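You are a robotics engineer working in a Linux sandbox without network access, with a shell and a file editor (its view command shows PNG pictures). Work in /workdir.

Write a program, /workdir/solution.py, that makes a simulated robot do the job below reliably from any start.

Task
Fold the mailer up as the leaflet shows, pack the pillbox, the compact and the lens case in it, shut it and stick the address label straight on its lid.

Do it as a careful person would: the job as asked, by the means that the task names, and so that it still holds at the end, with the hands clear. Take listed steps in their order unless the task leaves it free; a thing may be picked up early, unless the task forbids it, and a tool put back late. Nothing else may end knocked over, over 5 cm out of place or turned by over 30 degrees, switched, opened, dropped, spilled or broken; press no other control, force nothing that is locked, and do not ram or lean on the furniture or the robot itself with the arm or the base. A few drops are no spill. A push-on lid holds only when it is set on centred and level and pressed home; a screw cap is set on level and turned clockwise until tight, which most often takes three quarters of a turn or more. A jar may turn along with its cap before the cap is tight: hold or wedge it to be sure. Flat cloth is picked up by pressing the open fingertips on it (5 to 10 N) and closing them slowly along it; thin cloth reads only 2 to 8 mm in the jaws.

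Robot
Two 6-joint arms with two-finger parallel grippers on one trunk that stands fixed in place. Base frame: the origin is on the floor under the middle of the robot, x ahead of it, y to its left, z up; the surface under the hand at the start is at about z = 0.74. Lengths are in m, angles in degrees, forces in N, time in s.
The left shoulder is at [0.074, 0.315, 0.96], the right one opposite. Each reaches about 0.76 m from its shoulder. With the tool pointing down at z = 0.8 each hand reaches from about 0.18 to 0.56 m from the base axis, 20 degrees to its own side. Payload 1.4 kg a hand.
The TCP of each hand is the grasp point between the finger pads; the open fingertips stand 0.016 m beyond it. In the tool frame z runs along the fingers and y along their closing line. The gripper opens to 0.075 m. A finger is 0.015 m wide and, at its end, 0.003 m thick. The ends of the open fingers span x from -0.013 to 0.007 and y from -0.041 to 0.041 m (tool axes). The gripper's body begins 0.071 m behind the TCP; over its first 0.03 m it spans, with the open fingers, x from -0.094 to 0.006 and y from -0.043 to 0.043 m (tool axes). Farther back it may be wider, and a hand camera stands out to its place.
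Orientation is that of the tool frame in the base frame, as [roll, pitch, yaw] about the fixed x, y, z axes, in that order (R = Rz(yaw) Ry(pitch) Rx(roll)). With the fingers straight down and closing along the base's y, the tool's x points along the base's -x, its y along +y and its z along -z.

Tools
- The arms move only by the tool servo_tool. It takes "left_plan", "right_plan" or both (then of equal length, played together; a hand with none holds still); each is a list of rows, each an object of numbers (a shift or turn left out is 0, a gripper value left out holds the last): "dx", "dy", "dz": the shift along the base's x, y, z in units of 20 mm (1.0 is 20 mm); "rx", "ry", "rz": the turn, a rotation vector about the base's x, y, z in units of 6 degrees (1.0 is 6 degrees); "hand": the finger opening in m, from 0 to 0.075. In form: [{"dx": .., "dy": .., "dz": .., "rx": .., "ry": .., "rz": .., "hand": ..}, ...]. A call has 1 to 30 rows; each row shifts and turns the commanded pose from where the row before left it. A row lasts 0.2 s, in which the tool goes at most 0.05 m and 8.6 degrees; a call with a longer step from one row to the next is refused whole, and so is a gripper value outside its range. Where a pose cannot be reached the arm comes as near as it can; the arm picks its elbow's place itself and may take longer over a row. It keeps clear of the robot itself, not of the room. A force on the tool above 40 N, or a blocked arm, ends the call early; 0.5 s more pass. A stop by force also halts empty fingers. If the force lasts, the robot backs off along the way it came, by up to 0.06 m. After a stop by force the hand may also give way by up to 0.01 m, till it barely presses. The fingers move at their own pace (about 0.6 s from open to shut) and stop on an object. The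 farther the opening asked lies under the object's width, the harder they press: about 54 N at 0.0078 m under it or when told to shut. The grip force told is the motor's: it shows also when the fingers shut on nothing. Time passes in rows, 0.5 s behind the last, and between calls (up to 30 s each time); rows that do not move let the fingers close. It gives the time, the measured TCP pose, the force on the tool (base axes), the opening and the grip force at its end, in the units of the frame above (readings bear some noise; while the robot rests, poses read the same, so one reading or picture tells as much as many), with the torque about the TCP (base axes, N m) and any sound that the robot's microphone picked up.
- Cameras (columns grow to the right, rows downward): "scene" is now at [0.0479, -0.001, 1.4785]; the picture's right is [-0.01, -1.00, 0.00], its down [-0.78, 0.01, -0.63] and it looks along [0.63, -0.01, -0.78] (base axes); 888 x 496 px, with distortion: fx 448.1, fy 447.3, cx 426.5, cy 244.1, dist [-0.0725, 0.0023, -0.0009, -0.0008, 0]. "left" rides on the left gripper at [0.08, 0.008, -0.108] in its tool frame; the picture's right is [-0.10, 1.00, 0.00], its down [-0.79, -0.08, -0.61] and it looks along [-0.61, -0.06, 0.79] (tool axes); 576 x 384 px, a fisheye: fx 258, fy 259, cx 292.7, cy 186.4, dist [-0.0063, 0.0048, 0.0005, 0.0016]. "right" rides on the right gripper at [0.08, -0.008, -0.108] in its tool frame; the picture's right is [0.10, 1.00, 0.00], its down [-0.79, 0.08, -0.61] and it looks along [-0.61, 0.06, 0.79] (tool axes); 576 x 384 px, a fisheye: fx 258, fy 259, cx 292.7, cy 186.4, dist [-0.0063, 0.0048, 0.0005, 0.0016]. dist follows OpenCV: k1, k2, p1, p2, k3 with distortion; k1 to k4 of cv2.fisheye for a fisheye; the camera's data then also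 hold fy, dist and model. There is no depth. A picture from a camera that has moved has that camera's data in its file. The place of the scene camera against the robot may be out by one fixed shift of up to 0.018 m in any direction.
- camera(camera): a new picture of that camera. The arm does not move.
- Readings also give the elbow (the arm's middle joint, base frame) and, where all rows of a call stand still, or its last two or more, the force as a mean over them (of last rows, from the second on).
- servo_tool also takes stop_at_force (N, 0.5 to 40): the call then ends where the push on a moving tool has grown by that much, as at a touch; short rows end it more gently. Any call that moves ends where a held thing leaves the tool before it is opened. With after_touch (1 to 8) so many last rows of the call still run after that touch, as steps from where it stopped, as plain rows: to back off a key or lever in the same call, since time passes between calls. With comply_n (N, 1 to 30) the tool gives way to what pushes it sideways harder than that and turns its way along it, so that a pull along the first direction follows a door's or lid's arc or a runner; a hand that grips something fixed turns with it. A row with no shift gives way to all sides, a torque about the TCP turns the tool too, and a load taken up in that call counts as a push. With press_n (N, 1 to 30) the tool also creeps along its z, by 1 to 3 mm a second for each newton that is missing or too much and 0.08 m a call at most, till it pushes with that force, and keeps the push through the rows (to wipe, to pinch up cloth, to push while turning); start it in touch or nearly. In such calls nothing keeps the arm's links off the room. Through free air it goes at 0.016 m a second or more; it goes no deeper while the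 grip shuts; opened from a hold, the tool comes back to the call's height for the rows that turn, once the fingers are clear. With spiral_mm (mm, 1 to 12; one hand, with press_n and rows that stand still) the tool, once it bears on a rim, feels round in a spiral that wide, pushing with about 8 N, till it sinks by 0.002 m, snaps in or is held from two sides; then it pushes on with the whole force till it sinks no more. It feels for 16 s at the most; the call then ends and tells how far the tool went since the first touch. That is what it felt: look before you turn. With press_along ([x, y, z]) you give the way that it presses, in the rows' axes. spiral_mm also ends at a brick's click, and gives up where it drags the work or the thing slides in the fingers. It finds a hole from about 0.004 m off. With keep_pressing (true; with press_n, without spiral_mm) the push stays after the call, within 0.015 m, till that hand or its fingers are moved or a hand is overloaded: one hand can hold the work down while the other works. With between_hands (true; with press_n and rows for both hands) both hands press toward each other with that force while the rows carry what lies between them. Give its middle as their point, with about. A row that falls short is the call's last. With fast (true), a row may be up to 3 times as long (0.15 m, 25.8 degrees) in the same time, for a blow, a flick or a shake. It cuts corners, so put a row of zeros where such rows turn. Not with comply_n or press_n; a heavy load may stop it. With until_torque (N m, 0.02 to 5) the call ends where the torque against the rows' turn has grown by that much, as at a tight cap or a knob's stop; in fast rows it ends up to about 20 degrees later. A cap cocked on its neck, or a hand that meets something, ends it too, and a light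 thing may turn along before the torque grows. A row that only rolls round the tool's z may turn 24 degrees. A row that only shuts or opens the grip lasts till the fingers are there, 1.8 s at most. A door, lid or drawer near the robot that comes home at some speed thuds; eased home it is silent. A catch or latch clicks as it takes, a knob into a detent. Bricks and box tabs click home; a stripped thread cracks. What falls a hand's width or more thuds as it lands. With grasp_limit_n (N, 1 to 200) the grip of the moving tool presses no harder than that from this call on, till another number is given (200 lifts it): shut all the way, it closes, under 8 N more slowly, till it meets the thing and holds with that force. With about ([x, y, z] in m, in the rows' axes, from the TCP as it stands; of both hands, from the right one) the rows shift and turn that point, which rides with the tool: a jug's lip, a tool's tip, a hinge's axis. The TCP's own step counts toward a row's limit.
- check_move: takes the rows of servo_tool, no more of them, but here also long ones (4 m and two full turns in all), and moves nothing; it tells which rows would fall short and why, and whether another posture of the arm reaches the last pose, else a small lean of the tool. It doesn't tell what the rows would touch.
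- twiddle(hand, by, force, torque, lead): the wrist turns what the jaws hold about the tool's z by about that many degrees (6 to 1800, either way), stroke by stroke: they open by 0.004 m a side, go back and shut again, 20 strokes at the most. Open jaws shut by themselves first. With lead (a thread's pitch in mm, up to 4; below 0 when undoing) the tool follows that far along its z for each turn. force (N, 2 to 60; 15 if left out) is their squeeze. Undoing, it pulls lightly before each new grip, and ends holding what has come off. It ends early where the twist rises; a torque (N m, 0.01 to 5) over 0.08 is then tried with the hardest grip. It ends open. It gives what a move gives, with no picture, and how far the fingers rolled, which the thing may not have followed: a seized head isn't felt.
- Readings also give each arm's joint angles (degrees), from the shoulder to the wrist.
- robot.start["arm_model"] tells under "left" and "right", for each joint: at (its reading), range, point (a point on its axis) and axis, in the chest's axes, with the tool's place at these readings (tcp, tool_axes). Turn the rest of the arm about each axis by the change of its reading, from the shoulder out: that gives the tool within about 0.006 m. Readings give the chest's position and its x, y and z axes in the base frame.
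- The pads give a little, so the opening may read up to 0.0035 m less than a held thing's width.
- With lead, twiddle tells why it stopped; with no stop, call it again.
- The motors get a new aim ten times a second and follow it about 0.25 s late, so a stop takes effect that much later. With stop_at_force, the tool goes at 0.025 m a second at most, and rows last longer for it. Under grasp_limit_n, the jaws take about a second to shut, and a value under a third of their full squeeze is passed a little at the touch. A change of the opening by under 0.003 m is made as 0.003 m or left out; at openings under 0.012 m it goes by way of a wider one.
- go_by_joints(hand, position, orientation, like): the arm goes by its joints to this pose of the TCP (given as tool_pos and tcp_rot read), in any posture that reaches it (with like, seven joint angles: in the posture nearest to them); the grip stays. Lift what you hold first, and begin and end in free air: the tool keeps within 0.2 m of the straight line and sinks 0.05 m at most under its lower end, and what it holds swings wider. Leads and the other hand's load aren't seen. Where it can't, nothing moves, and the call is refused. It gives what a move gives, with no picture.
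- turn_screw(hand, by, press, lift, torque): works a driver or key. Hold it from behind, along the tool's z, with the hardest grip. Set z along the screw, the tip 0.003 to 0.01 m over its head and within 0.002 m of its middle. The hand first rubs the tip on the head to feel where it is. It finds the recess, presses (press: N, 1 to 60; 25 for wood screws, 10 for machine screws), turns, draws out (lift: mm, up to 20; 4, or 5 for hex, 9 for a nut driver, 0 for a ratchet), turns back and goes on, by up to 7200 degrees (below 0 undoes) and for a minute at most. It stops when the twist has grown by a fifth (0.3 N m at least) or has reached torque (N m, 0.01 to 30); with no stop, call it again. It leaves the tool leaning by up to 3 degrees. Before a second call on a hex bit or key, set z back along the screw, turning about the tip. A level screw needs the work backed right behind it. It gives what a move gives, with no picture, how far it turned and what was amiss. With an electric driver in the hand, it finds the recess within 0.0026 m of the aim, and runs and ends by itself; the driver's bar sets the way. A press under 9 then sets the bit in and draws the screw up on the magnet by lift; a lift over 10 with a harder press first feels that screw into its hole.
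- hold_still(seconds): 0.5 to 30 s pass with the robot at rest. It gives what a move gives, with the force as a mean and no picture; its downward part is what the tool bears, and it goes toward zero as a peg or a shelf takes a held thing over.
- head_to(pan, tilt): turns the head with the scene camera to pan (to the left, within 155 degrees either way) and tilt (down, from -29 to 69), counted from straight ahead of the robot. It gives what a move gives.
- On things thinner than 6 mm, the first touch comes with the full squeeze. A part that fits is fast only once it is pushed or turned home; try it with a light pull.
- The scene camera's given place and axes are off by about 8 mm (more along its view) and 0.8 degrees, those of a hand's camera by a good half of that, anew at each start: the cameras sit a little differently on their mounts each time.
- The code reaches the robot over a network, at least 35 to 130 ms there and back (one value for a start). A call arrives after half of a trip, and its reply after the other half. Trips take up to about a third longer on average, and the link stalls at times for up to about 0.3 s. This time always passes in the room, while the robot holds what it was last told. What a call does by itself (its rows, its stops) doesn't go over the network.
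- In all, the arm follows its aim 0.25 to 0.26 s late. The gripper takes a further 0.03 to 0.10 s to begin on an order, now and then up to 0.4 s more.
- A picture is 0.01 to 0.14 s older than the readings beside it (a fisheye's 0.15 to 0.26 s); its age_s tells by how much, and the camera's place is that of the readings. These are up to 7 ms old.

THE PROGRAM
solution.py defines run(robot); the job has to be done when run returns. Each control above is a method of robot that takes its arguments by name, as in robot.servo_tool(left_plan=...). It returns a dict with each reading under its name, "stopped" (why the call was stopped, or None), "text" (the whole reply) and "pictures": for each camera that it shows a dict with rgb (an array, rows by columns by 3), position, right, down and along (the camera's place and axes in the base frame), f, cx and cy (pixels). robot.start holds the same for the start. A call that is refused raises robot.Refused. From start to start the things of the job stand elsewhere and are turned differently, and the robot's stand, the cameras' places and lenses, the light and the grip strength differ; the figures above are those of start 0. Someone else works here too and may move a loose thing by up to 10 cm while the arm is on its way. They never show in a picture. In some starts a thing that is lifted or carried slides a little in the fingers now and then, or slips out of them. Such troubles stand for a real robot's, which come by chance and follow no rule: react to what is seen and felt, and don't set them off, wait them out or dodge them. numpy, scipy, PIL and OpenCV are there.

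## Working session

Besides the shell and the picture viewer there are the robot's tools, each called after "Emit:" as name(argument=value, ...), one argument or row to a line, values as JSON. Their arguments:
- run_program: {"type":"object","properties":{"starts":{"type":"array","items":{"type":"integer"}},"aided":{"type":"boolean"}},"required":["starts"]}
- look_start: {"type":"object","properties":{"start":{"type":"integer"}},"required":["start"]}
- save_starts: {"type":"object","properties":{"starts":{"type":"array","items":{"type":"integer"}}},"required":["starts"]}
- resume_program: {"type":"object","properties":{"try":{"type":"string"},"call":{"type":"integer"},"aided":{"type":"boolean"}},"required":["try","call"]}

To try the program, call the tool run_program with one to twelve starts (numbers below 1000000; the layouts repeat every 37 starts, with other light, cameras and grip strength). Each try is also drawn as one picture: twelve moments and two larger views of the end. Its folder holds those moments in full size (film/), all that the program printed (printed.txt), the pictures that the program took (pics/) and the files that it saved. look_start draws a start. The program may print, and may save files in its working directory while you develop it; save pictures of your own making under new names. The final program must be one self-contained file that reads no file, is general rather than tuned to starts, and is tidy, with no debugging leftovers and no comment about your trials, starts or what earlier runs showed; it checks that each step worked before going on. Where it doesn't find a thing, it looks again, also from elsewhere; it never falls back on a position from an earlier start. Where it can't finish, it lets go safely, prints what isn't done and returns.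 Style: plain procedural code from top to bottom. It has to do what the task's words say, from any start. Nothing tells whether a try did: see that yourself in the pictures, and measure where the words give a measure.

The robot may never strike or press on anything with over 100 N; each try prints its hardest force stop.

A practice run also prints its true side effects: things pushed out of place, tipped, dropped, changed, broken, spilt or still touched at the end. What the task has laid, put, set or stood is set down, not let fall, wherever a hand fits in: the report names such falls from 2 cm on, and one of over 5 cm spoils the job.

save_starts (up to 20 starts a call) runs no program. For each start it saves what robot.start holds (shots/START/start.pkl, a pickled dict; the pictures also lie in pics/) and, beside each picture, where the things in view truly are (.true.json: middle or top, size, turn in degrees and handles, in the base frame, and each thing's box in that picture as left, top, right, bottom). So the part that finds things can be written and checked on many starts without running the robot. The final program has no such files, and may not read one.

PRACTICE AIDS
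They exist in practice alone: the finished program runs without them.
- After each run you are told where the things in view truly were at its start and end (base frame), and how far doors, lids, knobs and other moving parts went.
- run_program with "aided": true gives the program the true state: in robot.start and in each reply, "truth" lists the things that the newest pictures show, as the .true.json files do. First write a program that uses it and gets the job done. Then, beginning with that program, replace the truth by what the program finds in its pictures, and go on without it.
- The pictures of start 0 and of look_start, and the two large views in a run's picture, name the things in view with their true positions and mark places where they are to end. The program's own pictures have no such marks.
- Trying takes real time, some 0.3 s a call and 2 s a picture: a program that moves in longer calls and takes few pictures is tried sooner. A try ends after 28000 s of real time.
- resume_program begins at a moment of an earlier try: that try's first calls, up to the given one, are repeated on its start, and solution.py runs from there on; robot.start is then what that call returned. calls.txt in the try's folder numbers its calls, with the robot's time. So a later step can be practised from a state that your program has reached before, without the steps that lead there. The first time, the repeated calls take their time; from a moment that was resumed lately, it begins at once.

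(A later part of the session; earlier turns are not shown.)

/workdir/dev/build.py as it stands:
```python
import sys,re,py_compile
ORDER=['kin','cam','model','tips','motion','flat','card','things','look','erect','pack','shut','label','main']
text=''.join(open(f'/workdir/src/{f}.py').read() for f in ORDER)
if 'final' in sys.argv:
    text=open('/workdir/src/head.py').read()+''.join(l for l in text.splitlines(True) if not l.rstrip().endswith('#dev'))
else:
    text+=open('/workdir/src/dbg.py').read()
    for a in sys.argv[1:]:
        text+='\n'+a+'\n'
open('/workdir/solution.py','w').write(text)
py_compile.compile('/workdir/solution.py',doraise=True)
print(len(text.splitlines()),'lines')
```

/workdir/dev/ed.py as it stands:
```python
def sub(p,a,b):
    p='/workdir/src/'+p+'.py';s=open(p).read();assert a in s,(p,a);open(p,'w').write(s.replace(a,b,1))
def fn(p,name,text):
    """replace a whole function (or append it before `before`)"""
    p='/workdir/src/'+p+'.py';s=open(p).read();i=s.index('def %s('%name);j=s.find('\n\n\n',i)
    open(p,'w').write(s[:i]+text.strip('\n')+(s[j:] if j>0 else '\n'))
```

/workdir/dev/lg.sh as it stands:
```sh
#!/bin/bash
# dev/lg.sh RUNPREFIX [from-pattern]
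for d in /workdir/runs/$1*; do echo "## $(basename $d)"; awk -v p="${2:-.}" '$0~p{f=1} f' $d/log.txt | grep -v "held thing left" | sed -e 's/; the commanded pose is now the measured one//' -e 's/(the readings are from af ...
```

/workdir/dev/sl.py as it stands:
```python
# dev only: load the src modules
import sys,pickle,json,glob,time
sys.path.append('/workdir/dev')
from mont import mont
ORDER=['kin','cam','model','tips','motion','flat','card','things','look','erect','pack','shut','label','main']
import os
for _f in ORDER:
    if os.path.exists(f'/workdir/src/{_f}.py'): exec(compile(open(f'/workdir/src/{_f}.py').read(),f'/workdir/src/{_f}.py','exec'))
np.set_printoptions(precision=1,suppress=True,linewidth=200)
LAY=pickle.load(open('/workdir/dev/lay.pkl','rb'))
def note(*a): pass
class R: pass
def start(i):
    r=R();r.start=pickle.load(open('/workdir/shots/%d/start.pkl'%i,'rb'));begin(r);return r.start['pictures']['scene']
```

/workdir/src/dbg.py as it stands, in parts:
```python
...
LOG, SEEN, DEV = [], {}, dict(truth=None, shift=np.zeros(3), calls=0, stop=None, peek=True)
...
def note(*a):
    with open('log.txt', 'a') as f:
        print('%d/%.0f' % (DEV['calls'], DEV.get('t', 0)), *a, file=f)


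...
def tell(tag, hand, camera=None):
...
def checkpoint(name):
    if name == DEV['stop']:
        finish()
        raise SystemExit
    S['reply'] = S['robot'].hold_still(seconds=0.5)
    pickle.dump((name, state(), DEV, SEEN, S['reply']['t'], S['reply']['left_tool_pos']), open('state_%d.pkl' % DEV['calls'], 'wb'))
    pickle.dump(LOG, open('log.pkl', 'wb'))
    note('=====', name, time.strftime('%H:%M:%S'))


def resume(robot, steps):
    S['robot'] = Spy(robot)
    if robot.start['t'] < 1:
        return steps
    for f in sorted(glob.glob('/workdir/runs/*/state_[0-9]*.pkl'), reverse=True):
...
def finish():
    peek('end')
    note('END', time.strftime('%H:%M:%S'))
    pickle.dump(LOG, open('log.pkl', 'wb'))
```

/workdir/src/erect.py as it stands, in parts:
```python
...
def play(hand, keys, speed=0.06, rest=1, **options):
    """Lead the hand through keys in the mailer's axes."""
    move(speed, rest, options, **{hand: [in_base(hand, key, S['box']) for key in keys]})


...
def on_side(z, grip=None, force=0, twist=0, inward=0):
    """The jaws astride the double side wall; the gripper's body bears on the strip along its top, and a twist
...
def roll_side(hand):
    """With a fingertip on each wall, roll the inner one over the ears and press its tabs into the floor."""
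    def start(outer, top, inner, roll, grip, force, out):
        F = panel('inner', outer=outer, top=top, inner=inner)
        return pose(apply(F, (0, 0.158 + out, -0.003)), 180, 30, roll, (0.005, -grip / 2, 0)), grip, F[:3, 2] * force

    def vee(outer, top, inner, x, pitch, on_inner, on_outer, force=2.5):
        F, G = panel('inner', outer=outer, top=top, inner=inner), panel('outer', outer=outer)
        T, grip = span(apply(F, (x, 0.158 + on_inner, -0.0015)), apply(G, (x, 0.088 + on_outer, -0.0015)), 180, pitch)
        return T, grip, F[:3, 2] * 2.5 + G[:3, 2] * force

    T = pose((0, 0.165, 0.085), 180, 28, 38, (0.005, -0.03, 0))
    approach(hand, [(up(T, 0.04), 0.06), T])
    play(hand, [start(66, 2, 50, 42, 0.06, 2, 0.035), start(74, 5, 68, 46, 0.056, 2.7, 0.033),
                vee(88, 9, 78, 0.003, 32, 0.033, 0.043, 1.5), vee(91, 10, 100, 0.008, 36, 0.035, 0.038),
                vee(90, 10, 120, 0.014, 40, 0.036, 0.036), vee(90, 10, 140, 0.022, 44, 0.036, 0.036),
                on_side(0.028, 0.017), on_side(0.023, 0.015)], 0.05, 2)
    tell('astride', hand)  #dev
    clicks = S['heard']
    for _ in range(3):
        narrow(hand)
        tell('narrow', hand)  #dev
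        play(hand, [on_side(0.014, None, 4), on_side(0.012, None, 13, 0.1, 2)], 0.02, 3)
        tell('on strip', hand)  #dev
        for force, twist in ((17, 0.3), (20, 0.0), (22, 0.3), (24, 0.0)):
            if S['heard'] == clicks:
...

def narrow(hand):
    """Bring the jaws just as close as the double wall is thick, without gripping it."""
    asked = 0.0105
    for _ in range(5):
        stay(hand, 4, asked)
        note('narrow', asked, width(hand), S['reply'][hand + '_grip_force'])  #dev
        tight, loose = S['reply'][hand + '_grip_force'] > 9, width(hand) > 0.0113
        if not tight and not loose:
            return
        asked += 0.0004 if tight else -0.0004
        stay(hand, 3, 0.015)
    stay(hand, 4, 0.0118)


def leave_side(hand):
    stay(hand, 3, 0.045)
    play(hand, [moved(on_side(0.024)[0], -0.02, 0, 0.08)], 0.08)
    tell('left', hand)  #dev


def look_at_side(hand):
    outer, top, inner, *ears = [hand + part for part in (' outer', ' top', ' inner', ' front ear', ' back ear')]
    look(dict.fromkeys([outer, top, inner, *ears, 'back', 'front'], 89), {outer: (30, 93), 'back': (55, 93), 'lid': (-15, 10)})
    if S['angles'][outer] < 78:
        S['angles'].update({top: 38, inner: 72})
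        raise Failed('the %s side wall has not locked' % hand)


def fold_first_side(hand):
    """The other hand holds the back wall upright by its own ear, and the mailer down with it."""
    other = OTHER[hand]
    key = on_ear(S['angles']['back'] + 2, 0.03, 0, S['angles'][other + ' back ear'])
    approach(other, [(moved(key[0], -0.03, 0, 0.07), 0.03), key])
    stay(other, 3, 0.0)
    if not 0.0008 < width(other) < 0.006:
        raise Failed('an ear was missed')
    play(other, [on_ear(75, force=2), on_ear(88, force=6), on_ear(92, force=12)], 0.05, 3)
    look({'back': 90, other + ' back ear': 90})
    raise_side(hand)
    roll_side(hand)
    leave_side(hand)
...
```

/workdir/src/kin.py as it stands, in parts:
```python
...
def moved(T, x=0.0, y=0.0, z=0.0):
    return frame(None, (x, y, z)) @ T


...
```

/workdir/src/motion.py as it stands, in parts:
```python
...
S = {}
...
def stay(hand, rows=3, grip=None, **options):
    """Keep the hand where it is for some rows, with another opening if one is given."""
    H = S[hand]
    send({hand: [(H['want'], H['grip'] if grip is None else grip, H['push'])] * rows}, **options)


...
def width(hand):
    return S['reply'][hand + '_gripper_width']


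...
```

```bash
cd /workdir && python3 - <<'E'
exec(open('/workdir/dev/ed.py').read())
s=open('/workdir/src/erect.py').read()
i=s.index("    tell('astride', hand)"); j=s.index("def look_at_side")
s=s[:i].rstrip()+'''


def narrow(hand):
    """Bring the jaws just as close as the double wall is thick, without gripping it."""
    asked = 0.0104
    for _ in range(5):
        stay(hand, 4, asked)
        note('narrow', '%.4f' % asked, width(hand), S['reply'][hand + '_grip_force'])  #dev
        tight, loose = S['reply'][hand + '_grip_force'] > 9 and width(hand) < 0.0108, width(hand) > 0.0113
        if not tight and not loose:
            return
        asked += 0.0004 if tight else -0.0004
        stay(hand, 3, 0.015)
    stay(hand, 4, 0.0112)


def seat_side(hand):
    """Press on the strip until the tabs have clicked into the floor, then press them right home."""
    def press(force, twist, rest):
        play(hand, [on_side(0.013, None, 5, twist), on_side(0.011, None, force, twist, force / 5)], 0.01, rest)
        tell('press %d' % force, hand)  #dev

    clicks = S['heard']
    for _ in range(3):
        narrow(hand)
        play(hand, [on_side(0.015, None, 3)], 0.02)
        for force, twist in ((14, 0.1), (20, 0.3), (24, 0.1), (27, 0.3)):
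            if S['heard'] == clicks:
                press(force, twist, 7)
        play(hand, [on_side(0.013, None, 4)], 0.01, 2)
        if S['heard'] > clicks:
            break
        play(hand, [on_side(0.023, None, 0), (None, 0.015)], 0.02, 3)
    stay(hand, 3, 0.022)
    press(24, 0, 8)
    press(27, 0, 12)
    play(hand, [on_side(0.013, None, 4), on_side(0.023, None, 0)], 0.02, 2)
    stay(hand, 3, 0.045)
    play(hand, [moved(on_side(0.024)[0], -0.02, 0, 0.08)], 0.08)
    tell('left', hand)  #dev


'''+s[j:]
s=s.replace('    leave_side(hand)\n','    seat_side(hand)\n').replace("roll the inner one over the ears and press its tabs into the floor.","roll the inner one over the ears.")
open('/workdir/src/erect.py','w').write(s)
sub('dbg',"""    if name == DEV['stop']:
        finish()
        raise SystemExit
""","")
sub('dbg',"""time.strftime('%H:%M:%S'))


def resume""","""time.strftime('%H:%M:%S'))
    if name == DEV['stop']:
        finish()
        raise SystemExit


def resume""")
E
python3 dev/build.py; cat src/pack.py src/shut.py src/label.py
```

```text
1982 lines


# For each thing: its length and width, its place in the mailer, and the hand's heading there with its roll on
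# the way in and at the floor.
PACKING = {'pillbox': (0.098, 0.032, (0.022, 0.0), 90, -14, -14), 'compact': (0.056, 0.056, (-0.008, 0.029), 180, -6, -6),
           'lens case': (0.062, 0.03, (-0.012, -0.034), 90, -10, -2)}
PADS = (0.002, 0, 0)


def in_mailer(T):
    return outside(T[:3, 3], S['box'], 0.113, 0.16) < 0


def sticks_out(name, T):
    """How far a packed thing reaches into the room that the wings and the tuck flap need."""
    length, breadth = PACKING[name][:2]
    r = 0.005 if name == 'pillbox' else breadth / 2
    x, y, _ = apply(inv(S['box']) @ T, [(*p, 0) for p in oblong(0, length - 2 * r, breadth - 2 * r)]).T
    return max(np.abs(y).max() + r - 0.073, -x.min() + r - 0.05)


def best_grip(name, T, others):
    """The hand's pose on a thing, the breadth that it takes, its pitch, and whether it can go into the mailer so."""
    length, breadth = PACKING[name][:2]
    base = T[2, 3] - LOOKS[name][0]
    turns = {'pillbox': (0, 180), 'lens case': (0, 90, 180, 270), 'compact': range(0, 360, 15)}[name]
    found = []
    for turn, pitch, roll in itertools.product(turns, (26, 20, 32, 38, 42), (0, 4, -4, 8, -8, 13, -13)):
        lengthwise = name == 'lens case' and turn % 180 > 0
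        size = length if lengthwise else breadth
        half = min(size + 0.024, WIDE) / 2
        G = pose((*T[:2, 3], base + 0.0045 + 0.7 * half * abs(math.sin(math.radians(roll)))), yaw_of(T) + turn, pitch, roll, PADS)
        fingers = apply(G, list(itertools.product((-0.012, 0.007), (-half - 0.008, half + 0.008), (0,))))
        free = min([outside(fingers, P, *PACKING[other][:2]) for other, P in others.items()] + [0.01])
        direct = pitch <= 32 and abs(roll) <= 4 and not lengthwise
        cost = abs(pitch - 26) / 12 + abs(roll) / 6 + 2 * (not direct) - 200 * free + abs((yaw_of(T) + turn) % 360 - 170) / 150
        if reach_margin('left', [G, up(G, 0.06)]) > 0.04:
            found.append((cost, G, size, pitch, direct))
    if not found:
        raise Failed('the %s is out of reach' % name)
    return min(found, key=lambda grip: grip[0])[1:]


def holding(size):
    return size - 0.007 < width('left') < size + 0.005


def pick_up(name, T, others):
    """Take a thing with the left hand. Gives the grip's figures."""
    G, size, _, _ = best_grip(name, T, others)
    opening = min(size + 0.024, WIDE)
    over = max((moved(G, -back, 0, 0.13) for back in (0, 0.03, 0.06)), key=lambda P: min(reach_margin('left', [P]), 0.1))
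    move(0.18, left=[(over, opening), up(G, 0.05)])
    settle('left', within=0.002, tries=2)
    seen, score = locate(picture('left'), eye_of('left'), name, T[:2, 3], 0.03)
    note('hover', name, '%.2f' % score, (seen - T)[:3, 3] * 1000, '%.1f' % yaw_of(inv(T) @ seen))  #dev
    if score < SURE[name] or np.linalg.norm(seen[:2, 3] - T[:2, 3]) > 0.025:
        raise Failed('the %s was moved' % name)
    G, size, pitch, direct = best_grip(name, seen, others)
    move(left=[(up(G, 0.05), min(size + 0.024, WIDE)), up(G, 0.022)])
    settle('left')
    move(0.05, left=G)
    stay('left', 2, 0.0, grasp_limit_n=15)
    note('gripped', name, width('left'), pitch, direct)  #dev
    if not holding(size):
        raise Failed('the %s was missed' % name)
    S['load'] = inv(G) @ up(seen, -LOOKS[name][0])
    move(left=up(G, 0.04))
    return size, pitch, direct


def let_go(size):
    """Press what the left hand holds lightly on what is under it, and open."""
    move(0.04, left=(wanted('left'), None, (0, 0, -2)))
    move(rest=2, options=dict(grasp_limit_n=200), left=(None, min(size + 0.006, WIDE), NO_PUSH))
    S['load'] = None


def set_aside():
    """Set what the left hand holds down on the table beside the mailer, lying as it is easiest to take."""
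    def grip(turn):
        return S['box'] @ frame(rz(math.radians(turn)), (-0.02, 0.17, TABLE - FLOOR)) @ inv(S['load'])

    G = min((grip(turn) for turn in (0, 180)), key=lambda G: abs(yaw_of(G) % 360 - 135))
    move(0.1, left=[up(G, 0.045), up(G, 0.02)])
    settle('left')
    move(0.04, left=G)
    let_go(width('left') + 0.01)
    lift_off('left')


def put_in(name, size, pitch):
    length, _, (x, y), heading, roll_in, roll = PACKING[name]
    tilt = math.radians(max(pitch - 28, 0))

    def at(z, roll, x=x, y=y):
        return pose((x, y, 0.0065 + z + length / 2 * tilt), heading, min(pitch, 28), roll, PADS)

    play('left', [pose((-0.03, 0.175, 0.05), 160, pitch, 0, PADS), pose((-0.03, 0.16, 0.088), 150, pitch, 0, PADS), at(0.08, roll_in)], 0.1)
    if holding(size) and has_moved():
        play('left', [at(0.08, roll_in)], 0.1)
    if not holding(size):
        S['load'] = None
        raise Failed('the %s has slipped from the fingers' % name)
    play('left', [at(0.05, roll_in), at(0.02, (roll_in + roll) / 2)], 0.08)
    settle('left')
    peek('held', 'left')  #dev
    play('left', [at(0, roll)], 0.04)
    let_go(size)
    if name == 'pillbox':
        play('left', [at(0.025, roll), (at(0.024, 0, -0.024), 0.0), at(0.002, 0, -0.024), at(0.002, -4, -0.004),
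                      (at(0.002, -13, 0.018), None, (1, 0, 0)), (at(0.014, -5, 0.0), None, NO_PUSH), at(0.1, 0, 0.0)])
    else:
        play('left', [at(0.02, (roll_in + roll) / 2), at(0.05, roll_in), at(0.1, roll_in)], 0.1)
    play('left', [pose((-0.04, 0.17, 0.13), 140, 20)], 0.15)


def pack(name):
    """Put a thing into the mailer. One that can only be taken awkwardly is first set down nearer."""
    for _ in range(3):
        park('left')
        look(free={'lid': (-15, 15)})
        later = list(PACKING)[list(PACKING).index(name) + 1:]
        spot('left', 'board', name, *later)
        T = S[name]
        if in_mailer(T):
            note('packed', name, (inv(S['box']) @ T)[:2, 3] * 1000, yaw_of(inv(S['box']) @ T), 'out %.1f' % (sticks_out(name, T) * 1000))  #dev
            return
        size, pitch, direct = pick_up(name, T, {other: S[other] for other in later})
        if direct:
            put_in(name, size, pitch)
        else:
            set_aside()
    raise Failed('the %s is not in the mailer' % name)


def on_tuck(tuck=0, force=0, twist=0, lid=0):
    """The hand on the upright tuck flap, pressing the mailer down through the lid and twisting the flap."""
    F = panel('tuck', back=90, lid=lid, tuck=tuck)
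    T = F @ inv(panel('tuck', back=90)) @ pose((0.0565, 0.03, 0.2015), 90, 40, 0, PADS)
    push = np.array((3 * twist, 0, -force))
    return T, None, np.r_[push, np.cross(apply(F, (0.229, 0.03, 0)) - apply(T, (0, 0, -TIP)), push) - (0, twist, 0)]


def take_tuck(hand):
    T = on_tuck(S['angles'].get('tuck', 0), lid=S['angles'].get('lid', 0))[0]
    approach(hand, [(moved(T, -0.03, 0.15, 0.03), 0.045), moved(T, 0, 0.05, 0.045)])
    play(hand, [T])
    settle(hand, tries=2)
    play(hand, [(None, 0.012), (None, 0.0)], rest=3, grasp_limit_n=200)
    if not 0.0008 < width(hand) < 0.006:
        raise Failed('the tuck flap was missed')
    play(hand, [on_tuck(force=5), on_tuck(force=10)])


def drop_tuck(hand):
    relax(hand, 0.03)
    T = local(hand)
    play(hand, [moved(T, 0, 0.05, 0.04), moved(T, -0.05, 0.2, 0)], 0.15)


def fold_wing(hand):
    """Bend the lid's wing far in, while the other hand holds the lid by the tuck flap."""
    def at(wing, pitch, roll, force=0.0, out=0.038, high=0.125, off=0.006):
        F = panel('wing', back=90, wing=wing)
        return pose(apply(F, (0.0565 + high, 0.077 + out, -off)), 180, pitch, roll, PADS), 0.0, F[:3, 2] * force

    name = hand + ' wing'
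    take_tuck(OTHER[hand])
    look({'lid': 0, 'tuck': 0})
    approach(hand, [at(0, 8, 48, 0, 0.11, 0.17, 0), at(0, 5, 48, 0, 0.085, 0.15, 0.02), at(0, 3, 48, 0, 0.04, off=0.02)])
    play(hand, [at(0, 3, 48, 1.5), at(25, 8, 46, 2.5), at(55, 18, 40, 2.5), at(90, 30, 30, 2.5), at(120, 38, 24, 2.5),
                at(140, 40, 22, 2.5), at(162, 42, 18, 2.7)], rest=8)
    peek('wing')  #dev
    unload(hand)
    play(hand, [at(135, 40, 22), at(110, 38, 26), at(80, 30, 32, off=0.015), at(80, 25, 35, high=0.16, off=0.06)], 0.1)
    drop_tuck(OTHER[hand])
    park('left', 'right')
    look({name: 87}, {name: (-10, 125), 'lid': (-15, 15), 'tuck': (-20, 20)})
    if S['angles'][name] < 78:
        raise Failed('a wing does not stay in')


def over_tuck(lid, tuck, along, push=NO_PUSH, lift=0.0):
    """One fingertip on the tuck flap, along from its crease, and the other behind the lid."""
    F, G = panel('tuck', back=90, lid=lid, tuck=tuck), panel('lid', back=90, lid=lid)
    P, O = apply(F, (0.229 + along, 0.018, -0.0015 - lift)), apply(G, (0.229, 0.018, -0.0015 - 0.006 * (tuck < 100)))
    roll = math.radians(max(0, lid - 35))
    line = np.array((math.cos(roll), 0, math.sin(roll)))
    T, gap = span(P, P + line * ((O - P) @ G[:3, 2] / (line @ G[:3, 2])), 90, 38)
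    return T, 0.034 if lid > 5 else gap, push


def on_lid(lid, roll, gap, force):
    """The rear fingertip on the lid, near its front edge."""
    Q, a = apply(panel('lid', back=90, lid=lid), (0.201, 0.018, -0.0015)), math.radians(roll)
    return (*span(Q - gap * np.array((math.cos(a), 0, math.sin(a))), Q, 90, 38), (0, 0, -force))


def shut(hand='right'):
    """One hand twists the tuck flap forward. The other takes it over, keeps it bent while it swings the lid down
    until the flap is behind the front wall, and presses the lid home."""
    other = OTHER[hand]
    take_tuck(other)
    look({'lid': 0, 'tuck': 0})
    strain(other, [on_tuck(tuck, 6, twist) for tuck, twist in ((12, 0.15), (28, 0.17), (45, 0.14), (62, 0.12), (78, 0.12))], gain=0.5)
    peek('twisted')  #dev
    T, gap, _ = over_tuck(0, 78, 0.047, lift=0.012)
    approach(hand, [(moved(T, -0.03, 0.12, 0.02), gap), moved(T, 0, 0.02, 0.015), T])
    play(hand, [over_tuck(0, 80, 0.047, (0.35, 0, -2))], 0.03, 2)
    relax(other, 0.025)
    play(other, [local(other) @ frame(None, (0, 0, -0.06)), pose((-0.12, 0.13, 0.17), 150, 40)], 0.12)
    peek('handed', other)  #dev
    swing = ((0, 95, 0.044, (0, 0, -2.5)), (0, 110, 0.04, (0.5, 0, -3.3)), (2, 120, 0.036, (-0.5, 0, -4)),
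             (14, 122, 0.034, (-1.8, 0, -6)), (27, 122, 0.034, (-1, 0, -6)), (40, 122, 0.034, (0, 0, -5)),
             (52, 122, 0.034, (0, 0, -4)), (62, 122, 0.032, (0, 0, -3.5)), (69, 122, 0.03, (0, 0, -3.5)))
    strain(hand, [over_tuck(*row) for row in swing], 0.05, 0.4)
    peek('swung', other)  #dev
    strain(hand, [on_lid(70, 20, 0.036, 3), on_lid(72, 6, 0.042, 3), on_lid(80, 0, 0.055, 3)], 0.05, 0.3)
    peek('in', other)  #dev
    for force in (4, 10, 20):
        play(hand, [on_lid(90, 0, 0.06, force)], 0.05, 2)
    lift_off(hand)
    park('left', 'right')
    look({'lid': 90, 'tuck': 90, 'left wing': 90, 'right wing': 90}, {'lid': (20, 93)})
    if S['angles']['lid'] < 86:
        raise Failed('the lid does not stay shut')


LID_TOP = 0.0645
LABEL_Y = -0.018
LABEL_FREE = 0.072


def pinch(G, x, z, gap, lean, pitch):
    """The right hand leaning back from the point G of a label, with its lower fingertip at x and z from it."""
    return G @ pose((x, 0, z), 270, pitch, lean, (0, gap / 2, 0)), gap


def peel_keys(L, lean, pitch, skew):
    """Down before the label's free end, under it, shut on it, and up."""
    before = -0.034 - 0.0002 * abs(skew)
    rows = (((before, 0.05, 0.04, -12), (before, 0.012, 0.04, -3), (before, -0.012, 0.04, 0)), ((-0.002, -0.012, 0.04, 0),),
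            ((-0.001, -0.004, 0.018, 0), (0, 0.001, 0.0, 0)), ((0.005, 0.02, 0.0, 0), (0.015, 0.045, 0.0, 0), (0.02, 0.1, 0.0, -8)))
    return [[pinch(L @ planar(-0.03, 0, skew), x, z, gap, lean + more, pitch) for x, z, gap, more in part] for part in rows]


def lay_key(pitch, skew, slope, z=0.0, x=0.0, gap=0.0):
    """The hand with the label's far end on the lid and the label rising toward it at a slope."""
    a, s = math.radians(slope), math.radians(skew)
    length = LABEL_FREE * math.cos(s) + 0.03 * abs(math.sin(s))
    chord = length * (1 - 0.07 * (1 - slope / 49) ** 2)
    G = S['box'] @ up(planar(0.047 - LABEL_FREE, LABEL_Y, skew), LID_TOP)
    return pinch(G, x + length - chord * math.cos(a), z + length * math.sin(a), gap, 45, pitch)


def best_pinch(L):
    """The lean, pitch and skew with which the hand reaches the label on the feeder and can lay it on the lid."""
    ways = itertools.product((45, 38, 31, 24), (-10, 0, -18), (0, -10, -20, -30, -40, 10, 20))
    for way in sorted(ways, key=lambda w: abs(w[0] - 45) / 7 + abs(w[1] + 10) / 10 + abs(w[2]) / 6):
        poses = [T for part in peel_keys(L, *way) for T, _ in part]
        wrists = np.array([apply(T, (-0.044, 0, -0.182))[:2] for T in poses])
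        if (reach_margin('right', poses + [lay_key(*way[1:], 49, 0.06)[0], lay_key(*way[1:], 3, 0, -0.045)[0]]) > 0.05
                and np.linalg.norm(wrists - (0.06, -0.3), axis=1).min() > 0.16 and passable('right', poses)):
            note('pinch', way)  #dev
            return way
    raise Failed('the label is out of reach')


def peel_label():
    """Peel the label off the feeder with the right hand. Gives the hand's pitch and skew."""
    spot('right', 'label')
    L = S['label']
    views = [moved(pose(L[:3, 3], heading, pitch), -0.02, 0, 0.075) for pitch in (20, 32, 42, 5) for heading in (200, 180)]
    view = max(views, key=lambda T: min(reach_margin('right', [T, up(T, 0.04)]), 0.1))
    move(0.18, right=[(up(view, 0.04), WIDE), view])
    settle('right', within=0.002, tries=2)
    seen, score = locate(picture('right'), eye_of('right'), 'label', L[:2, 3], 0.03)
    note('hover label %.2f' % score, (seen - L)[:3, 3] * 1000, '%.1f' % yaw_of(inv(L) @ seen), miss(seen, 'address label'))  #dev
    if score < SURE['label'] or np.linalg.norm(seen[:2, 3] - L[:2, 3]) > 0.025:
        raise Failed('the feeder was moved')
    way = best_pinch(seen)
    down, under, close, off = peel_keys(seen, *way)
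    move(right=down)
    settle('right')
    move(0.03, right=under)
    settle('right', tries=2)
    peek('under', 'right')  #dev
    move(0.02, 3, dict(grasp_limit_n=200), right=close)
    move(0.03, right=off)
    peek('peeled', 'right')  #dev
    note('peeled', width('right'))  #dev
    return way[1:]


def lay_label(pitch, skew):
    """Touch the hanging label's far end to the lid, lay the rest down toward the robot, and slip the fingers off it."""
    at = partial(lay_key, pitch, skew)
    move(right=[at(49, 0.06)])
    if has_moved():
        move(right=[at(49, 0.06)])
    move(right=[at(49, 0.02)])
    settle('right')
    peek('over')  #dev
    move(0.03, 2, right=[at(slope) for slope in (47, 38, 28, 18, 8, 3)])
    play('left', [(pose((-0.03, 0.14, 0.16), 140, 30), 0.0), pose((0.04, 0.11, 0.1), 95, 45)], 0.15)
    hold('left', pose((0.028, LABEL_Y + 0.012, LID_TOP + 0.001), 90, 42, 0, PADS), 8, 0.03)
    peek('pressed')  #dev
    move(0.03, 2, right=[at(3, gap=0.012)])
    move(0.03, right=[at(3, 0.001, -0.02, 0.012), at(3, 0.001, -0.045, 0.012)])
    lift_off('left', 0.03)
    play('left', [pose((0.04, 0.15, 0.12), 95, 45)], 0.15)
    park('left')
    move(right=[at(3, 0.06, -0.05, 0.012)])
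    park('right')


def press_label():
    """Press the label on all along, with both fingertips."""
    hand = 'left' if S['box'][1, 3] + LABEL_Y > 0 else 'right'
    for x, high in ((0.034, 0.05), (0.012, 0.01), (-0.01, 0.01), (-0.032, 0.01)):
        T = pose((x, LABEL_Y * SIDE[hand], LID_TOP + 0.001), 180, 25, 0, PADS)
        play(hand, [(up(T, high), 0.036), up(T, 0.008)], 0.15)
        play(hand, [T, (None, None, (0, 0, -12))], 0.04, 3)
        play(hand, [(up(T, 0.01), None, NO_PUSH)])
    lift_off(hand, 0.05)
    park(hand)


def stick_label():
    park('right')
    look()
    lay_label(*peel_label())
    look()
    press_label()
    look()
```

Emit:
resume_program(
  try="073_start39",
  call=277,
  aided=true,
)

```text
start 39: the program ran to its end; ended at 969 s after 272 calls; force stops 0; side effects: none; picture: runs/078_start39/film.png
truly, at the start (base frame, m): mailer middle [0.443, 0.011, 0.741], turned -142.0 degrees; pillbox middle [0.622, 0.494, 0.759], turned 12.0 degrees; mailer inside top [0.445, 0.008, 0.743], turned -142.0 degrees; compact middle [0.638, 0.416, 0.758], turned 12.0 degrees; lens case middle [0.654, 0.337, 0.758], turned 12.0 degrees; address label middle [0.476, -0.362, 0.815], turned -75.0 degrees; label feeder middle [0.513, -0.352, 0.777], turned -75.0 degrees; mailer right lid wing middle [0.472, -0.188, 0.741], turned to 0.0 degrees (shut 90.0, open 0.0); mailer right inner wall middle [0.294, -0.106, 0.741], turned to 0.0 degrees (shut 90.0, open 0.0); mailer right back ear middle [0.41, -0.125, 0.741], turned to 0.0 degrees (shut 90.0, open 0.0); mailer right wall top middle [0.321, -0.084, 0.741], turned to 0.0 degrees (shut 90.0, open 0.0); mailer right outer wall middle [0.349, -0.063, 0.741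], turned to -0.0 degrees (shut 90.0, open 0.0); mailer tuck flap middle [0.602, -0.191, 0.741], turned to -0.0 degrees (shut 90.0, open 0.0); mailer lid middle [0.551, -0.126, 0.741], turned to -0.0 degrees (shut 90.0, open 0.0)
truly, at the end (base frame, m): mailer middle [0.451, 0.006, 0.741], turned -92.0 degrees; pillbox middle [0.485, 0.002, 0.752], turned -97.0 degrees; mailer inside top [0.455, 0.006, 0.743], turned -92.0 degrees; compact middle [0.444, 0.033, 0.751], turned 12.0 degrees; lens case middle [0.436, -0.024, 0.76], turned -91.0 degrees; address label middle [0.476, -0.362, 0.815], turned -75.0 degrees; label feeder middle [0.513, -0.352, 0.777], turned -75.0 degrees; mailer left lid wing middle [0.514, 0.105, 0.86], turned to -1.4 degrees (shut 90.0, open 0.0); mailer left wall top middle [0.454, 0.091, 0.805], turned to 79.5 degrees (shut 90.0, open 0.0); mailer right lid wing middle [0.508, -0.096, 0.86], turned to 0.3 degrees (shut 90.0, open 0.0); mailer right wall top middle [0.449, -0.079, 0.805], turned to 86.2 degrees (shut 90.0, open 0.0); mailer left outer wall middle [0.454, 0.095, 0.773], turned to 89.6 degrees (shut 90.0, open 0.0); mailer left inner wall middle [0.454, 0.087, 0.775], turned to 99.8 degrees (shut 90.0, open 0.0)
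truly, parts that move: mailer right lid wing turns from 90 (shut) to 0 (open) degrees: 0 at the start, 0 to 0.3 on the way, 0.3 at the end; mailer right inner wall turns from 90 (shut) to 0 (open) degrees: 0 at the start, 0 to 126.7 on the way, 93.2 at the end; mailer right back ear turns from 90 (shut) to 0 (open) degrees: 0 at the start, 0 to 90.8 on the way, 89.5 at the end; mailer right wall top turns from 90 (shut) to 0 (open) degrees: 0 at the start, 0 to 88.5 on the way, 86.2 at the end; mailer right outer wall turns from 90 (shut) to 0 (open) degrees: -0 at the start, -0 to 90.4 on the way, 89.6 at the end; mailer tuck flap turns from 90 (shut) to 0 (open) degrees: -0 at the start, -0.2 to 0.1 on the way, -0.2 at the end; mailer lid turns from 90 (shut) to 0 (open) degrees: -0 at the start, -3.1 to -0 on the way, -1.3 at the end; mailer left inner wall turns from 90 (shut) to 0 (open) degrees: 43.1 at the start, 42.7 to 134.1 on the way, 99.8 at the end
Stopped at folding the left wing in: a place is out of the right hand's reach.
Not done: folding the left wing in, folding the right wing in, shutting the lid, sticking the label on.
```

```bash
cd /workdir; dev/lg.sh 078
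```

```text
## 078_start39
277/0 resumed /workdir/runs/073_start39/state_277.pkl
278/561 ===== locking the right side wall 05:45:47
286/574   pic 0 scene  | lbe=90 back=90 front=82 rbe=89 box 430 9 0 tilt 0
286/574 look 0 q 0.52/0.52 err [-1.5 -1.1] 1
292/585 taken 0.002 53.8
306/613 narrow 0.0104 0.0112 6.1
309/617   pic 1 right  | box 436 6 5 tilt 0
309/617 >> 1 press 14 right at [ 28.4 -87.   19.4] rot [-2.5 -0.9  0.9] Fz 26.8 g 0.0112 5.8 [90.4, 60.8, 118.8]
311/620 >> 2 press 20 right at [ 25.9 -88.3  14.1] rot [-2.9 -0.2  1.2] Fz 29.7 g 0.0116 7.9 [90.4, 62.2, 117.5]
313/623 >> 3 press 24 right at [ 24.  -87.9  12.9] rot [-2.9  0.1  1.1] Fz 32.0 g 0.0112 5.9 [90.4, 63.9, 115.9]
315/626 >> 4 press 27 right at [ 24.5 -88.5  11.6] rot [-3.2  0.4  1.6] Fz 35.4 g 0.0116 8.7 [90.4, 70.9, 109.2]
318/632 narrow 0.0104 0.0102 4.3
321/636 >> 5 press 14 right at [ 27.5 -85.3  17.5] rot [-1.8  0.2  1.1] Fz 25.6 g 0.0109 6.9 [90.4, 70.7, 109.3]
323/638 >> 6 press 20 right at [ 26.4 -87.1  13.5] rot [-2.2  0.5  1.5] Fz 28.2 g 0.0112 8.7 [90.4, 72.1, 108.0]
327/644 >> 7 press 24 right at [ 23.9 -85.2  11.2] rot [-1.9  0.3  1.6] Fz 34.9 g 0.0105 6.3 [90.4, 75.1, 105.1]
329/648 >> 8 press 27 right at [ 24.9 -87.   10.4] rot [-3.2  0.6  1.8] Fz 36.6 g 0.0119 11.4 [90.4, 78.8, 101.4]
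334/655 narrow 0.0104 0.0105 1.3
336/659 SAID heard: click, click
337/659 >> 9 press 14 right at [ 28.4 -84.6  16.7] rot [-1.1 -0.1  1.2] Fz 24.9 g 0.0109 3.4 [90.4, 79.7, 100.6]
341/665 >> 10 press 24 right at [ 24.1 -80.4   9.7] rot [0.3 1.  1.2] Fz 30.2 g 0.0224 1.9 [90.4, 87.6, 92.8]
343/669 >> 11 press 27 right at [ 22.5 -79.7   8.4] rot [0.3 1.1 1.4] Fz 33.8 g 0.0224 2.2 [90.4, 88.5, 91.8]
347/674 >> 12 left right at [  8.8 -85.4 103.7] rot [0.1 0.3 0.1] Fz -5.6 g 0.0449 0.1 [89.6, 87.5, 91.9]
352/682   pic 13 scene  | box 435 7 3 tilt 0
352/682 look 13 q 0.46/0.46 err [-2.7 -1.4] 0 ro=89() back=90() lid=-2()
353/685 ===== locking the left side wall 05:50:24
360/696   pic 14 scene  | front=88 box 437 8 3 tilt 0
360/696 look 14 q 0.47/0.47 err [-2.4 -1.3] -0
366/707 taken 0.002 53.5
377/730 narrow 0.0104 0.0116 5.6
379/733 narrow 0.0100 0.0112 8.0
384/739   pic 15 left  | box 448 5 -1 tilt 0
384/739 >> 15 press 14 left at [29.1 82.7 17.8] rot [ 1.  -1.2 -0.1] Fz 23.3 g 0.0099 2.5 [90.3, 63.6, 116.1]
386/742 >> 16 press 20 left at [27.  82.5 15.2] rot [ 1.3 -0.9 -0.4] Fz 25.6 g 0.0102 3.2 [90.4, 71.9, 108.2]
390/747 >> 17 press 24 left at [22.2 81.7  9.2] rot [ 1.2  0.  -0.3] Fz 27.5 g 0.0102 3.3 [90.0, 75.5, 104.7]
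394/753 >> 18 press 27 left at [22.9 83.2  7.7] rot [ 1.5  0.6 -0.7] Fz 28.6 g 0.0102 3.0 [90.1, 76.4, 103.8]
399/761 narrow 0.0104 0.0102 1.5
401/765 SAID heard: click, click
402/765 >> 19 press 14 left at [27.2 81.  14.7] rot [ 0.1 -0.  -0.4] Fz 19.8 g 0.0102 0.6 [90.1, 80.8, 99.6]
406/770 >> 20 press 24 left at [22.3 78.8  9.3] rot [-0.4  0.8 -0.8] Fz 28.5 g 0.0224 2.1 [89.7, 79.5, 99.7]
408/774 >> 21 press 27 left at [19.6 80.2  5.4] rot [-0.2  1.2 -0.8] Fz 30.8 g 0.0224 1.5 [89.7, 79.5, 99.7]
412/780 >> 22 left left at [ 11.6  83.  104.1] rot [-1.1 -0.4  0.7] Fz -5.4 g 0.0452 0.1 [89.6, 79.5, 99.7]
417/787 look 23 q 0.47/0.47 err [-1.5 -1.4] 1 lo=89(90) back=90() lid=-1()
418/790 ===== packing the pillbox 05:54:08
420/791 look 24 q 0.47/0.47 err [-1.8 -1.4] 1 lid=-1()
421/791 spot board 0.71 [637. 422. 750.] 11 
421/791 spot pillbox 0.97 [614. 506. 768.] 12 err [-8.4  7.3] 0
421/791 spot compact 0.80 [631. 425. 767.] 0 err [-7.4  4.3] -12
421/791 spot lens case 0.96 [652. 348. 767.] -166 err [-2.4  6.3] 2
425/798 hover pillbox 1.14 [-2. -2.  0.] -0.0
432/808 gripped pillbox 0.0316 26 True
436/817 look 27 q 0.49/0.49 err [-1.6 -1.2] 1
442/824   pic 28 left held |
449/839   pic 29 scene  | box 453 6 -2 tilt 0
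449/839 look 29 q 0.51/0.51 err [-1.7 -1.2] 1 lid=-2()
450/839 spot board 0.69 [636. 422. 750.] 11 
450/839 spot pillbox 0.69 [476.   7. 758.] -94 err [-5.4 -0.7] -1
450/839 spot compact 0.80 [631. 425. 767.] 0 err [-7.4  4.3] -12
450/839 spot lens case 0.96 [652. 348. 767.] -166 err [-2.4  6.3] 2
450/839 packed pillbox [24.3 -2.1] -93.05 out -21.4
451/841 ===== packing the compact 05:55:13
453/842 look 31 q 0.51/0.51 err [-1.7 -1.2] 1 lid=-2()
454/842 spot board 0.69 [636. 422. 750.] 11 
454/842 spot compact 0.80 [631. 425. 767.] 0 err [-7.4  4.3] -12
454/842 spot lens case 0.96 [652. 348. 767.] -166 err [-2.4  6.3] 2
458/850 hover compact 0.45 [1. 3. 0.] 0.0
465/859 gripped compact 0.0541 26 True
468/866 look 34 q 0.48/0.48 err [-1.5 -0.9] 1
474/873   pic 35 left held |
481/883 look 36 q 0.46/0.46 err [-1.5 -1.2] 1 lid=-2()
482/883 spot board 0.82 [636. 422. 750.] 11 
482/883 spot compact 0.61 [445.  36. 757.] 0 err [-0.4 -1.7] -11
482/883 spot lens case 0.96 [652. 348. 767.] -166 err [-2.4  6.3] 2
482/883 packed compact [-7.4 26.4] 1.0499999999999996 out -14.6
483/886 ===== packing the lens case 05:56:07
485/887 look 38 q 0.46/0.46 err [-1.5 -1.2] 1 lid=-2()
486/887 spot board 0.82 [636. 422. 750.] 11 
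486/887 spot lens case 0.96 [652. 348. 767.] -166 err [-2.4  6.3] 2
488/892 hover lens case 0.60 [2. 1. 0.] -2.0
495/902 gripped lens case 0.0292 32 True
498/910 look 41 q 0.56/0.56 err [-1.5 -1.2] 1
504/916   pic 42 left held |
511/927   pic 43 scene  | box 451 6 -2 tilt 0
511/927 look 43 q 0.40/0.40 err [ 1.8 -1.3] 1 lid=-2()
512/927 spot board 0.87 [636. 422. 750.] 11 
512/927 spot lens case 0.86 [443. -22. 757.] 82 err [ 6.6 -2.7] -6
512/927 packed lens case [ -9.6 -31.6] 83.65 out -10.5
513/929 ===== folding the left wing in 05:56:59
513/929 REACH right [ 17.8  55.2  20.5  90.3 -37.9 -65.7] [511.8 -70.2 989.2]
513/929 TROUBLE a place is out of the right hand's reach
514/929   pic 45 scene trouble |
525/941 look 46 q 0.41/0.41 err [ 1.8 -1.3] 1 lid=-2() tuck=-0()
525/941 REACH right [ 17.8  58.6  13.8  94.  -38.  -65.8] [512.  -70.1 989.2]
525/941 TROUBLE a place is out of the right hand's reach
526/941   pic 47 scene trouble |
537/955 look 48 q 0.41/0.41 err [ 1.8 -1.3] 1 lid=-2() tuck=-0()
537/955 REACH right [ 17.8  57.4  16.2  92.7 -38.  -65.7] [511.9 -70.2 989.2]
537/955 TROUBLE a place is out of the right hand's reach
538/955   pic 49 scene trouble |
549/968   pic 50 scene end |
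549/968 END 05:57:35
```

```bash
cd /workdir && cat dev/dry.py && sed -n 1,143p src/kin.py
```

```text
# dev only: dry run on the layouts with an ideal robot
exec(open('/workdir/dev/sl.py').read())
import inspect
ROWS=[];STEP=[''];NOTES=[]
def note(*a):
    if a[0] in ('REACH','front hand','work place','pinch','turning place'): NOTES.append(a)
def peek(*a): pass
def set_reply():
    r=dict(S['reply'])
    for h in SIDE:
        T=fk(h,S[h]['want']);r[h+'_tool_pos']=T[:3,3];r[h+'_tcp_rot']=Rot.from_matrix(T[:3,:3]).as_euler('xyz',degrees=True)
    S['reply']=r
def send(rows,again=True,**o):
    n=len(next(iter(rows.values())))
    for k in range(n):
        for h,p in rows.items(): S[h]['want'],S[h]['grip'],S[h]['push']=p[k]
        ROWS.append((STEP[0],{h:(S[h]['want'],S[h]['grip']) for h in SIDE},tuple(rows),S['box'].copy(),dict(S['angles'])))
    set_reply();return True
def joints(h): return S[h]['want']
def settle(*a,**k): pass
def wait(s): pass
def width(h): return 0.06 if inspect.stack()[1].function=='pry' else 0.03 if inspect.stack()[1].function=='set_aside' else 0.003
def holding(s): return True
def passable(*a): return True
def miss(*a): return ''
def picture(c): return None
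def has_moved(): return False
def look(guess=None,free=None):
    A=S['angles'];g=dict(guess or {})
    for k,v in g.items(): A[k]=45 if v==28 and 'inner' in k else 33 if v==28 else v
def true(i,n):
    L=LAY[i]
    if n=='board':
        a,b=(np.array(L[k]['centre']) for k in ('pillbox','lens case'))
        if 'lost property board' in L: return frame(rz(np.radians(L['pillbox']['yaw'])),L['lost property board']['centre'])
        return frame(rz(np.radians(L['pillbox']['yaw'])),(a+b)/2)
    if n=='label': t=L['address label'];return frame(rz(np.radians((t['yaw']+180)%180-90)),t['centre'])
    if n not in L:
        T=true(i,'pillbox');T[:2,3]=(T[:2,3]+true(i,'lens case')[:2,3])/2;return T
    t=L[n];return up(frame(rz(np.radians(t['yaw'])),t['centre']),0.009)
WORLD={}
def spot(hand,*names):
    for n in names: S[n]=WORLD[n]
def locate(pic,C,name,*a): return WORLD[name],1.0
_let_go=let_go;_pick=pick_up;HELD=[None]
def pick_up(name,*a): HELD[0]=name;return _pick(name,*a)
def let_go(size):
    T=wanted('left')@S['load'];WORLD[HELD[0]]=up(planar(*T[:2,3],yaw_of(T)),T[2,3]+LOOKS[HELD[0]][0]);_let_go(size)
def dry(i):
    start(i);ROWS.clear();NOTES.clear()
    t=LAY[i]['mailer'];S.update(box=up(planar(*t['centre'][:2],(t['yaw']+180)%180-90),FLOOR),angles={})
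    for n in ('board','label',*PACKING): WORLD[n]=true(i,n)
    out=[]
    def bear():
        park('left','right',wide=True);v=[len(survey(h,S['box'])) for h in SIDE];out.append(v)
    for name,step,_ in job():
        STEP[0]=name
        try: (bear if name=='finding the blank' else step)()
        except Failed as e: out.append('%s: %s'%(name,e));break
    return out
def margins():
    M={}
    for name,hands,moving,B,A in ROWS:
        for h in moving:
            q=hands[h][0];m=min(np.min(q-Q_LOW),np.min(Q_HIGH-q),q[2]-0.24-0.2)
            M[name]=min(M.get(name,9),m)
    return M
if __name__=='__main__':
    for i in map(int,sys.argv[1:]) if sys.argv[1:] else range(37):
        out=dry(i);print(i,'yaw %.0f'%((LAY[i]['mailer']['yaw']+180)%180-90),out,[n[1:] for n in NOTES],{k[:14]:round(float(v),2) for k,v in margins().items() if v<0.03},len(ROWS)//5,'s')
import itertools
import math
import re
from functools import partial
import numpy as np
import cv2
from scipy.optimize import least_squares
from scipy.spatial import cKDTree
from scipy.spatial.transform import Rotation as Rot

TABLE = 0.74
SIDE = {'left': 1.0, 'right': -1.0}
Q_LOW = np.radians([-148, -88, 2, -88, -88, -118])
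Q_HIGH = np.radians([148, 118, 175, 88, 88, 118])


def rx(a):
    c, s = math.cos(a), math.sin(a)
    return np.array([[1, 0, 0], [0, c, -s], [0, s, c]])


def ry(a):
    c, s = math.cos(a), math.sin(a)
    return np.array([[c, 0, s], [0, 1, 0], [-s, 0, c]])


def rz(a):
    c, s = math.cos(a), math.sin(a)
    return np.array([[c, -s, 0], [s, c, 0], [0, 0, 1]])


def frame(R=None, p=(0, 0, 0)):
    T = np.eye(4)
    if R is not None:
        T[:3, :3] = R
    T[:3, 3] = p
    return T


def inv(T):
    return frame(T[:3, :3].T, -T[:3, :3].T @ T[:3, 3])


def apply(T, pts):
    return np.asarray(pts, float) @ T[:3, :3].T + T[:3, 3]


def rotvec(R):
    return cv2.Rodrigues(np.ascontiguousarray(R))[0].ravel()


def rotmat(v):
    return cv2.Rodrigues(np.asarray(v, float).reshape(3, 1))[0]


def unit(v):
    v = np.asarray(v, float)
    return v / np.linalg.norm(v)


def links(hand, q):
    """Frames of the six joints and of the TCP."""
    out = []
    T = frame(None, (0.06, 0.3 * SIDE[hand], 0.96))
    steps = ((rz, (0, 0, 0)), (ry, (0.02, 0, 0)), (ry, (0, 0, 0.264)), (ry, (-0.06, 0, 0.245)),
             (rx, (0, 0, 0.074)), (rz, (0, 0, 0)))
    for (turn, shift), a in zip(steps, q):
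        T = T @ frame(turn(a), shift)
        out.append(T)
    out.append(T @ frame(None, (0.044, 0, 0.1663)))
    return out


def fk(hand, q):
    return links(hand, q)[-1]


def ik(hand, T):
    """Joint angles for a TCP pose, and the margin (rad) to the nearest limit; below 0 if out of reach."""
    R = T[:3, :3]
    w = T[:3, 3] - R @ (0.044, 0, 0.1663) - (0.06, 0.3 * SIDE[hand], 0.96)
    q1 = math.atan2(w[1], w[0])
    M = rz(-q1) @ R
    q5 = math.asin(max(-1.0, min(1.0, -M[1, 2])))
    pitch = math.atan2(M[0, 2], M[2, 2])
    if pitch < -0.5:
        pitch += 2 * math.pi
    q6 = math.atan2(M[1, 0], M[1, 1])
    r = math.hypot(w[0], w[1]) - 0.02 - 0.074 * math.sin(pitch)
    z = w[2] - 0.074 * math.cos(pitch)
    a, b, bend = 0.264, math.hypot(0.06, 0.245), math.atan2(0.06, 0.245)
    c = (r * r + z * z - a * a - b * b) / (2 * a * b)
    e = math.acos(max(-1.0, min(1.0, c)))
    q2 = math.atan2(r, z) - math.atan2(b * math.sin(e), a + b * math.cos(e))
    q3 = e + bend
    q = np.array([q1, q2, q3, pitch - q2 - q3, q5, q6])
    margin = min(np.min(q - Q_LOW), np.min(Q_HIGH - q), e - 0.2 if c < 1 else -0.2 - 3 * (c - 1))
    return q, margin


def read_pose(reply, hand):
    R = Rot.from_euler('xyz', reply[hand + '_tcp_rot'], degrees=True).as_matrix()
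    return frame(R, reply[hand + '_tool_pos'])


def read_joints(reply, hand):
    a = reply[hand + '_joint angles']
    s = -SIDE[hand]
    return np.radians([s * a[0], a[1], a[3], a[4], s * (a[5] - 90), s * a[6]])


def blend(A, B, s):
    R = rotmat(rotvec(B[:3, :3] @ A[:3, :3].T) * s) @ A[:3, :3]
    return frame(R, A[:3, 3] + s * (B[:3, 3] - A[:3, 3]))


def row_between(A, B):
    d = (B[:3, 3] - A[:3, 3]) / 0.02
    w = np.degrees(rotvec(B[:3, :3] @ A[:3, :3].T)) / 6
    return dict(zip(('dx', 'dy', 'dz', 'rx', 'ry', 'rz'), map(float, np.r_[d, w])))


def pose(p, heading, pitch=0, roll=0, point=(0, 0, 0)):
    """A hand pose with its point at p. heading: where the camera's side faces; the wrist leans to that side by
    pitch and to the tool's +y by roll (degrees)."""
    R = rz(math.radians(heading)) @ rx(math.radians(180 + roll)) @ ry(-math.radians(pitch))
    return frame(R, np.asarray(p, float) - R @ point)


def planar(x, y, yaw=0):
    return frame(rz(math.radians(yaw)), (x, y, 0))


def yaw_of(T):
    return math.degrees(math.atan2(T[1, 0], T[0, 0]))


def moved(T, x=0.0, y=0.0, z=0.0):
    return frame(None, (x, y, z)) @ T


def up(T, z):
    return moved(T, z=z)
```

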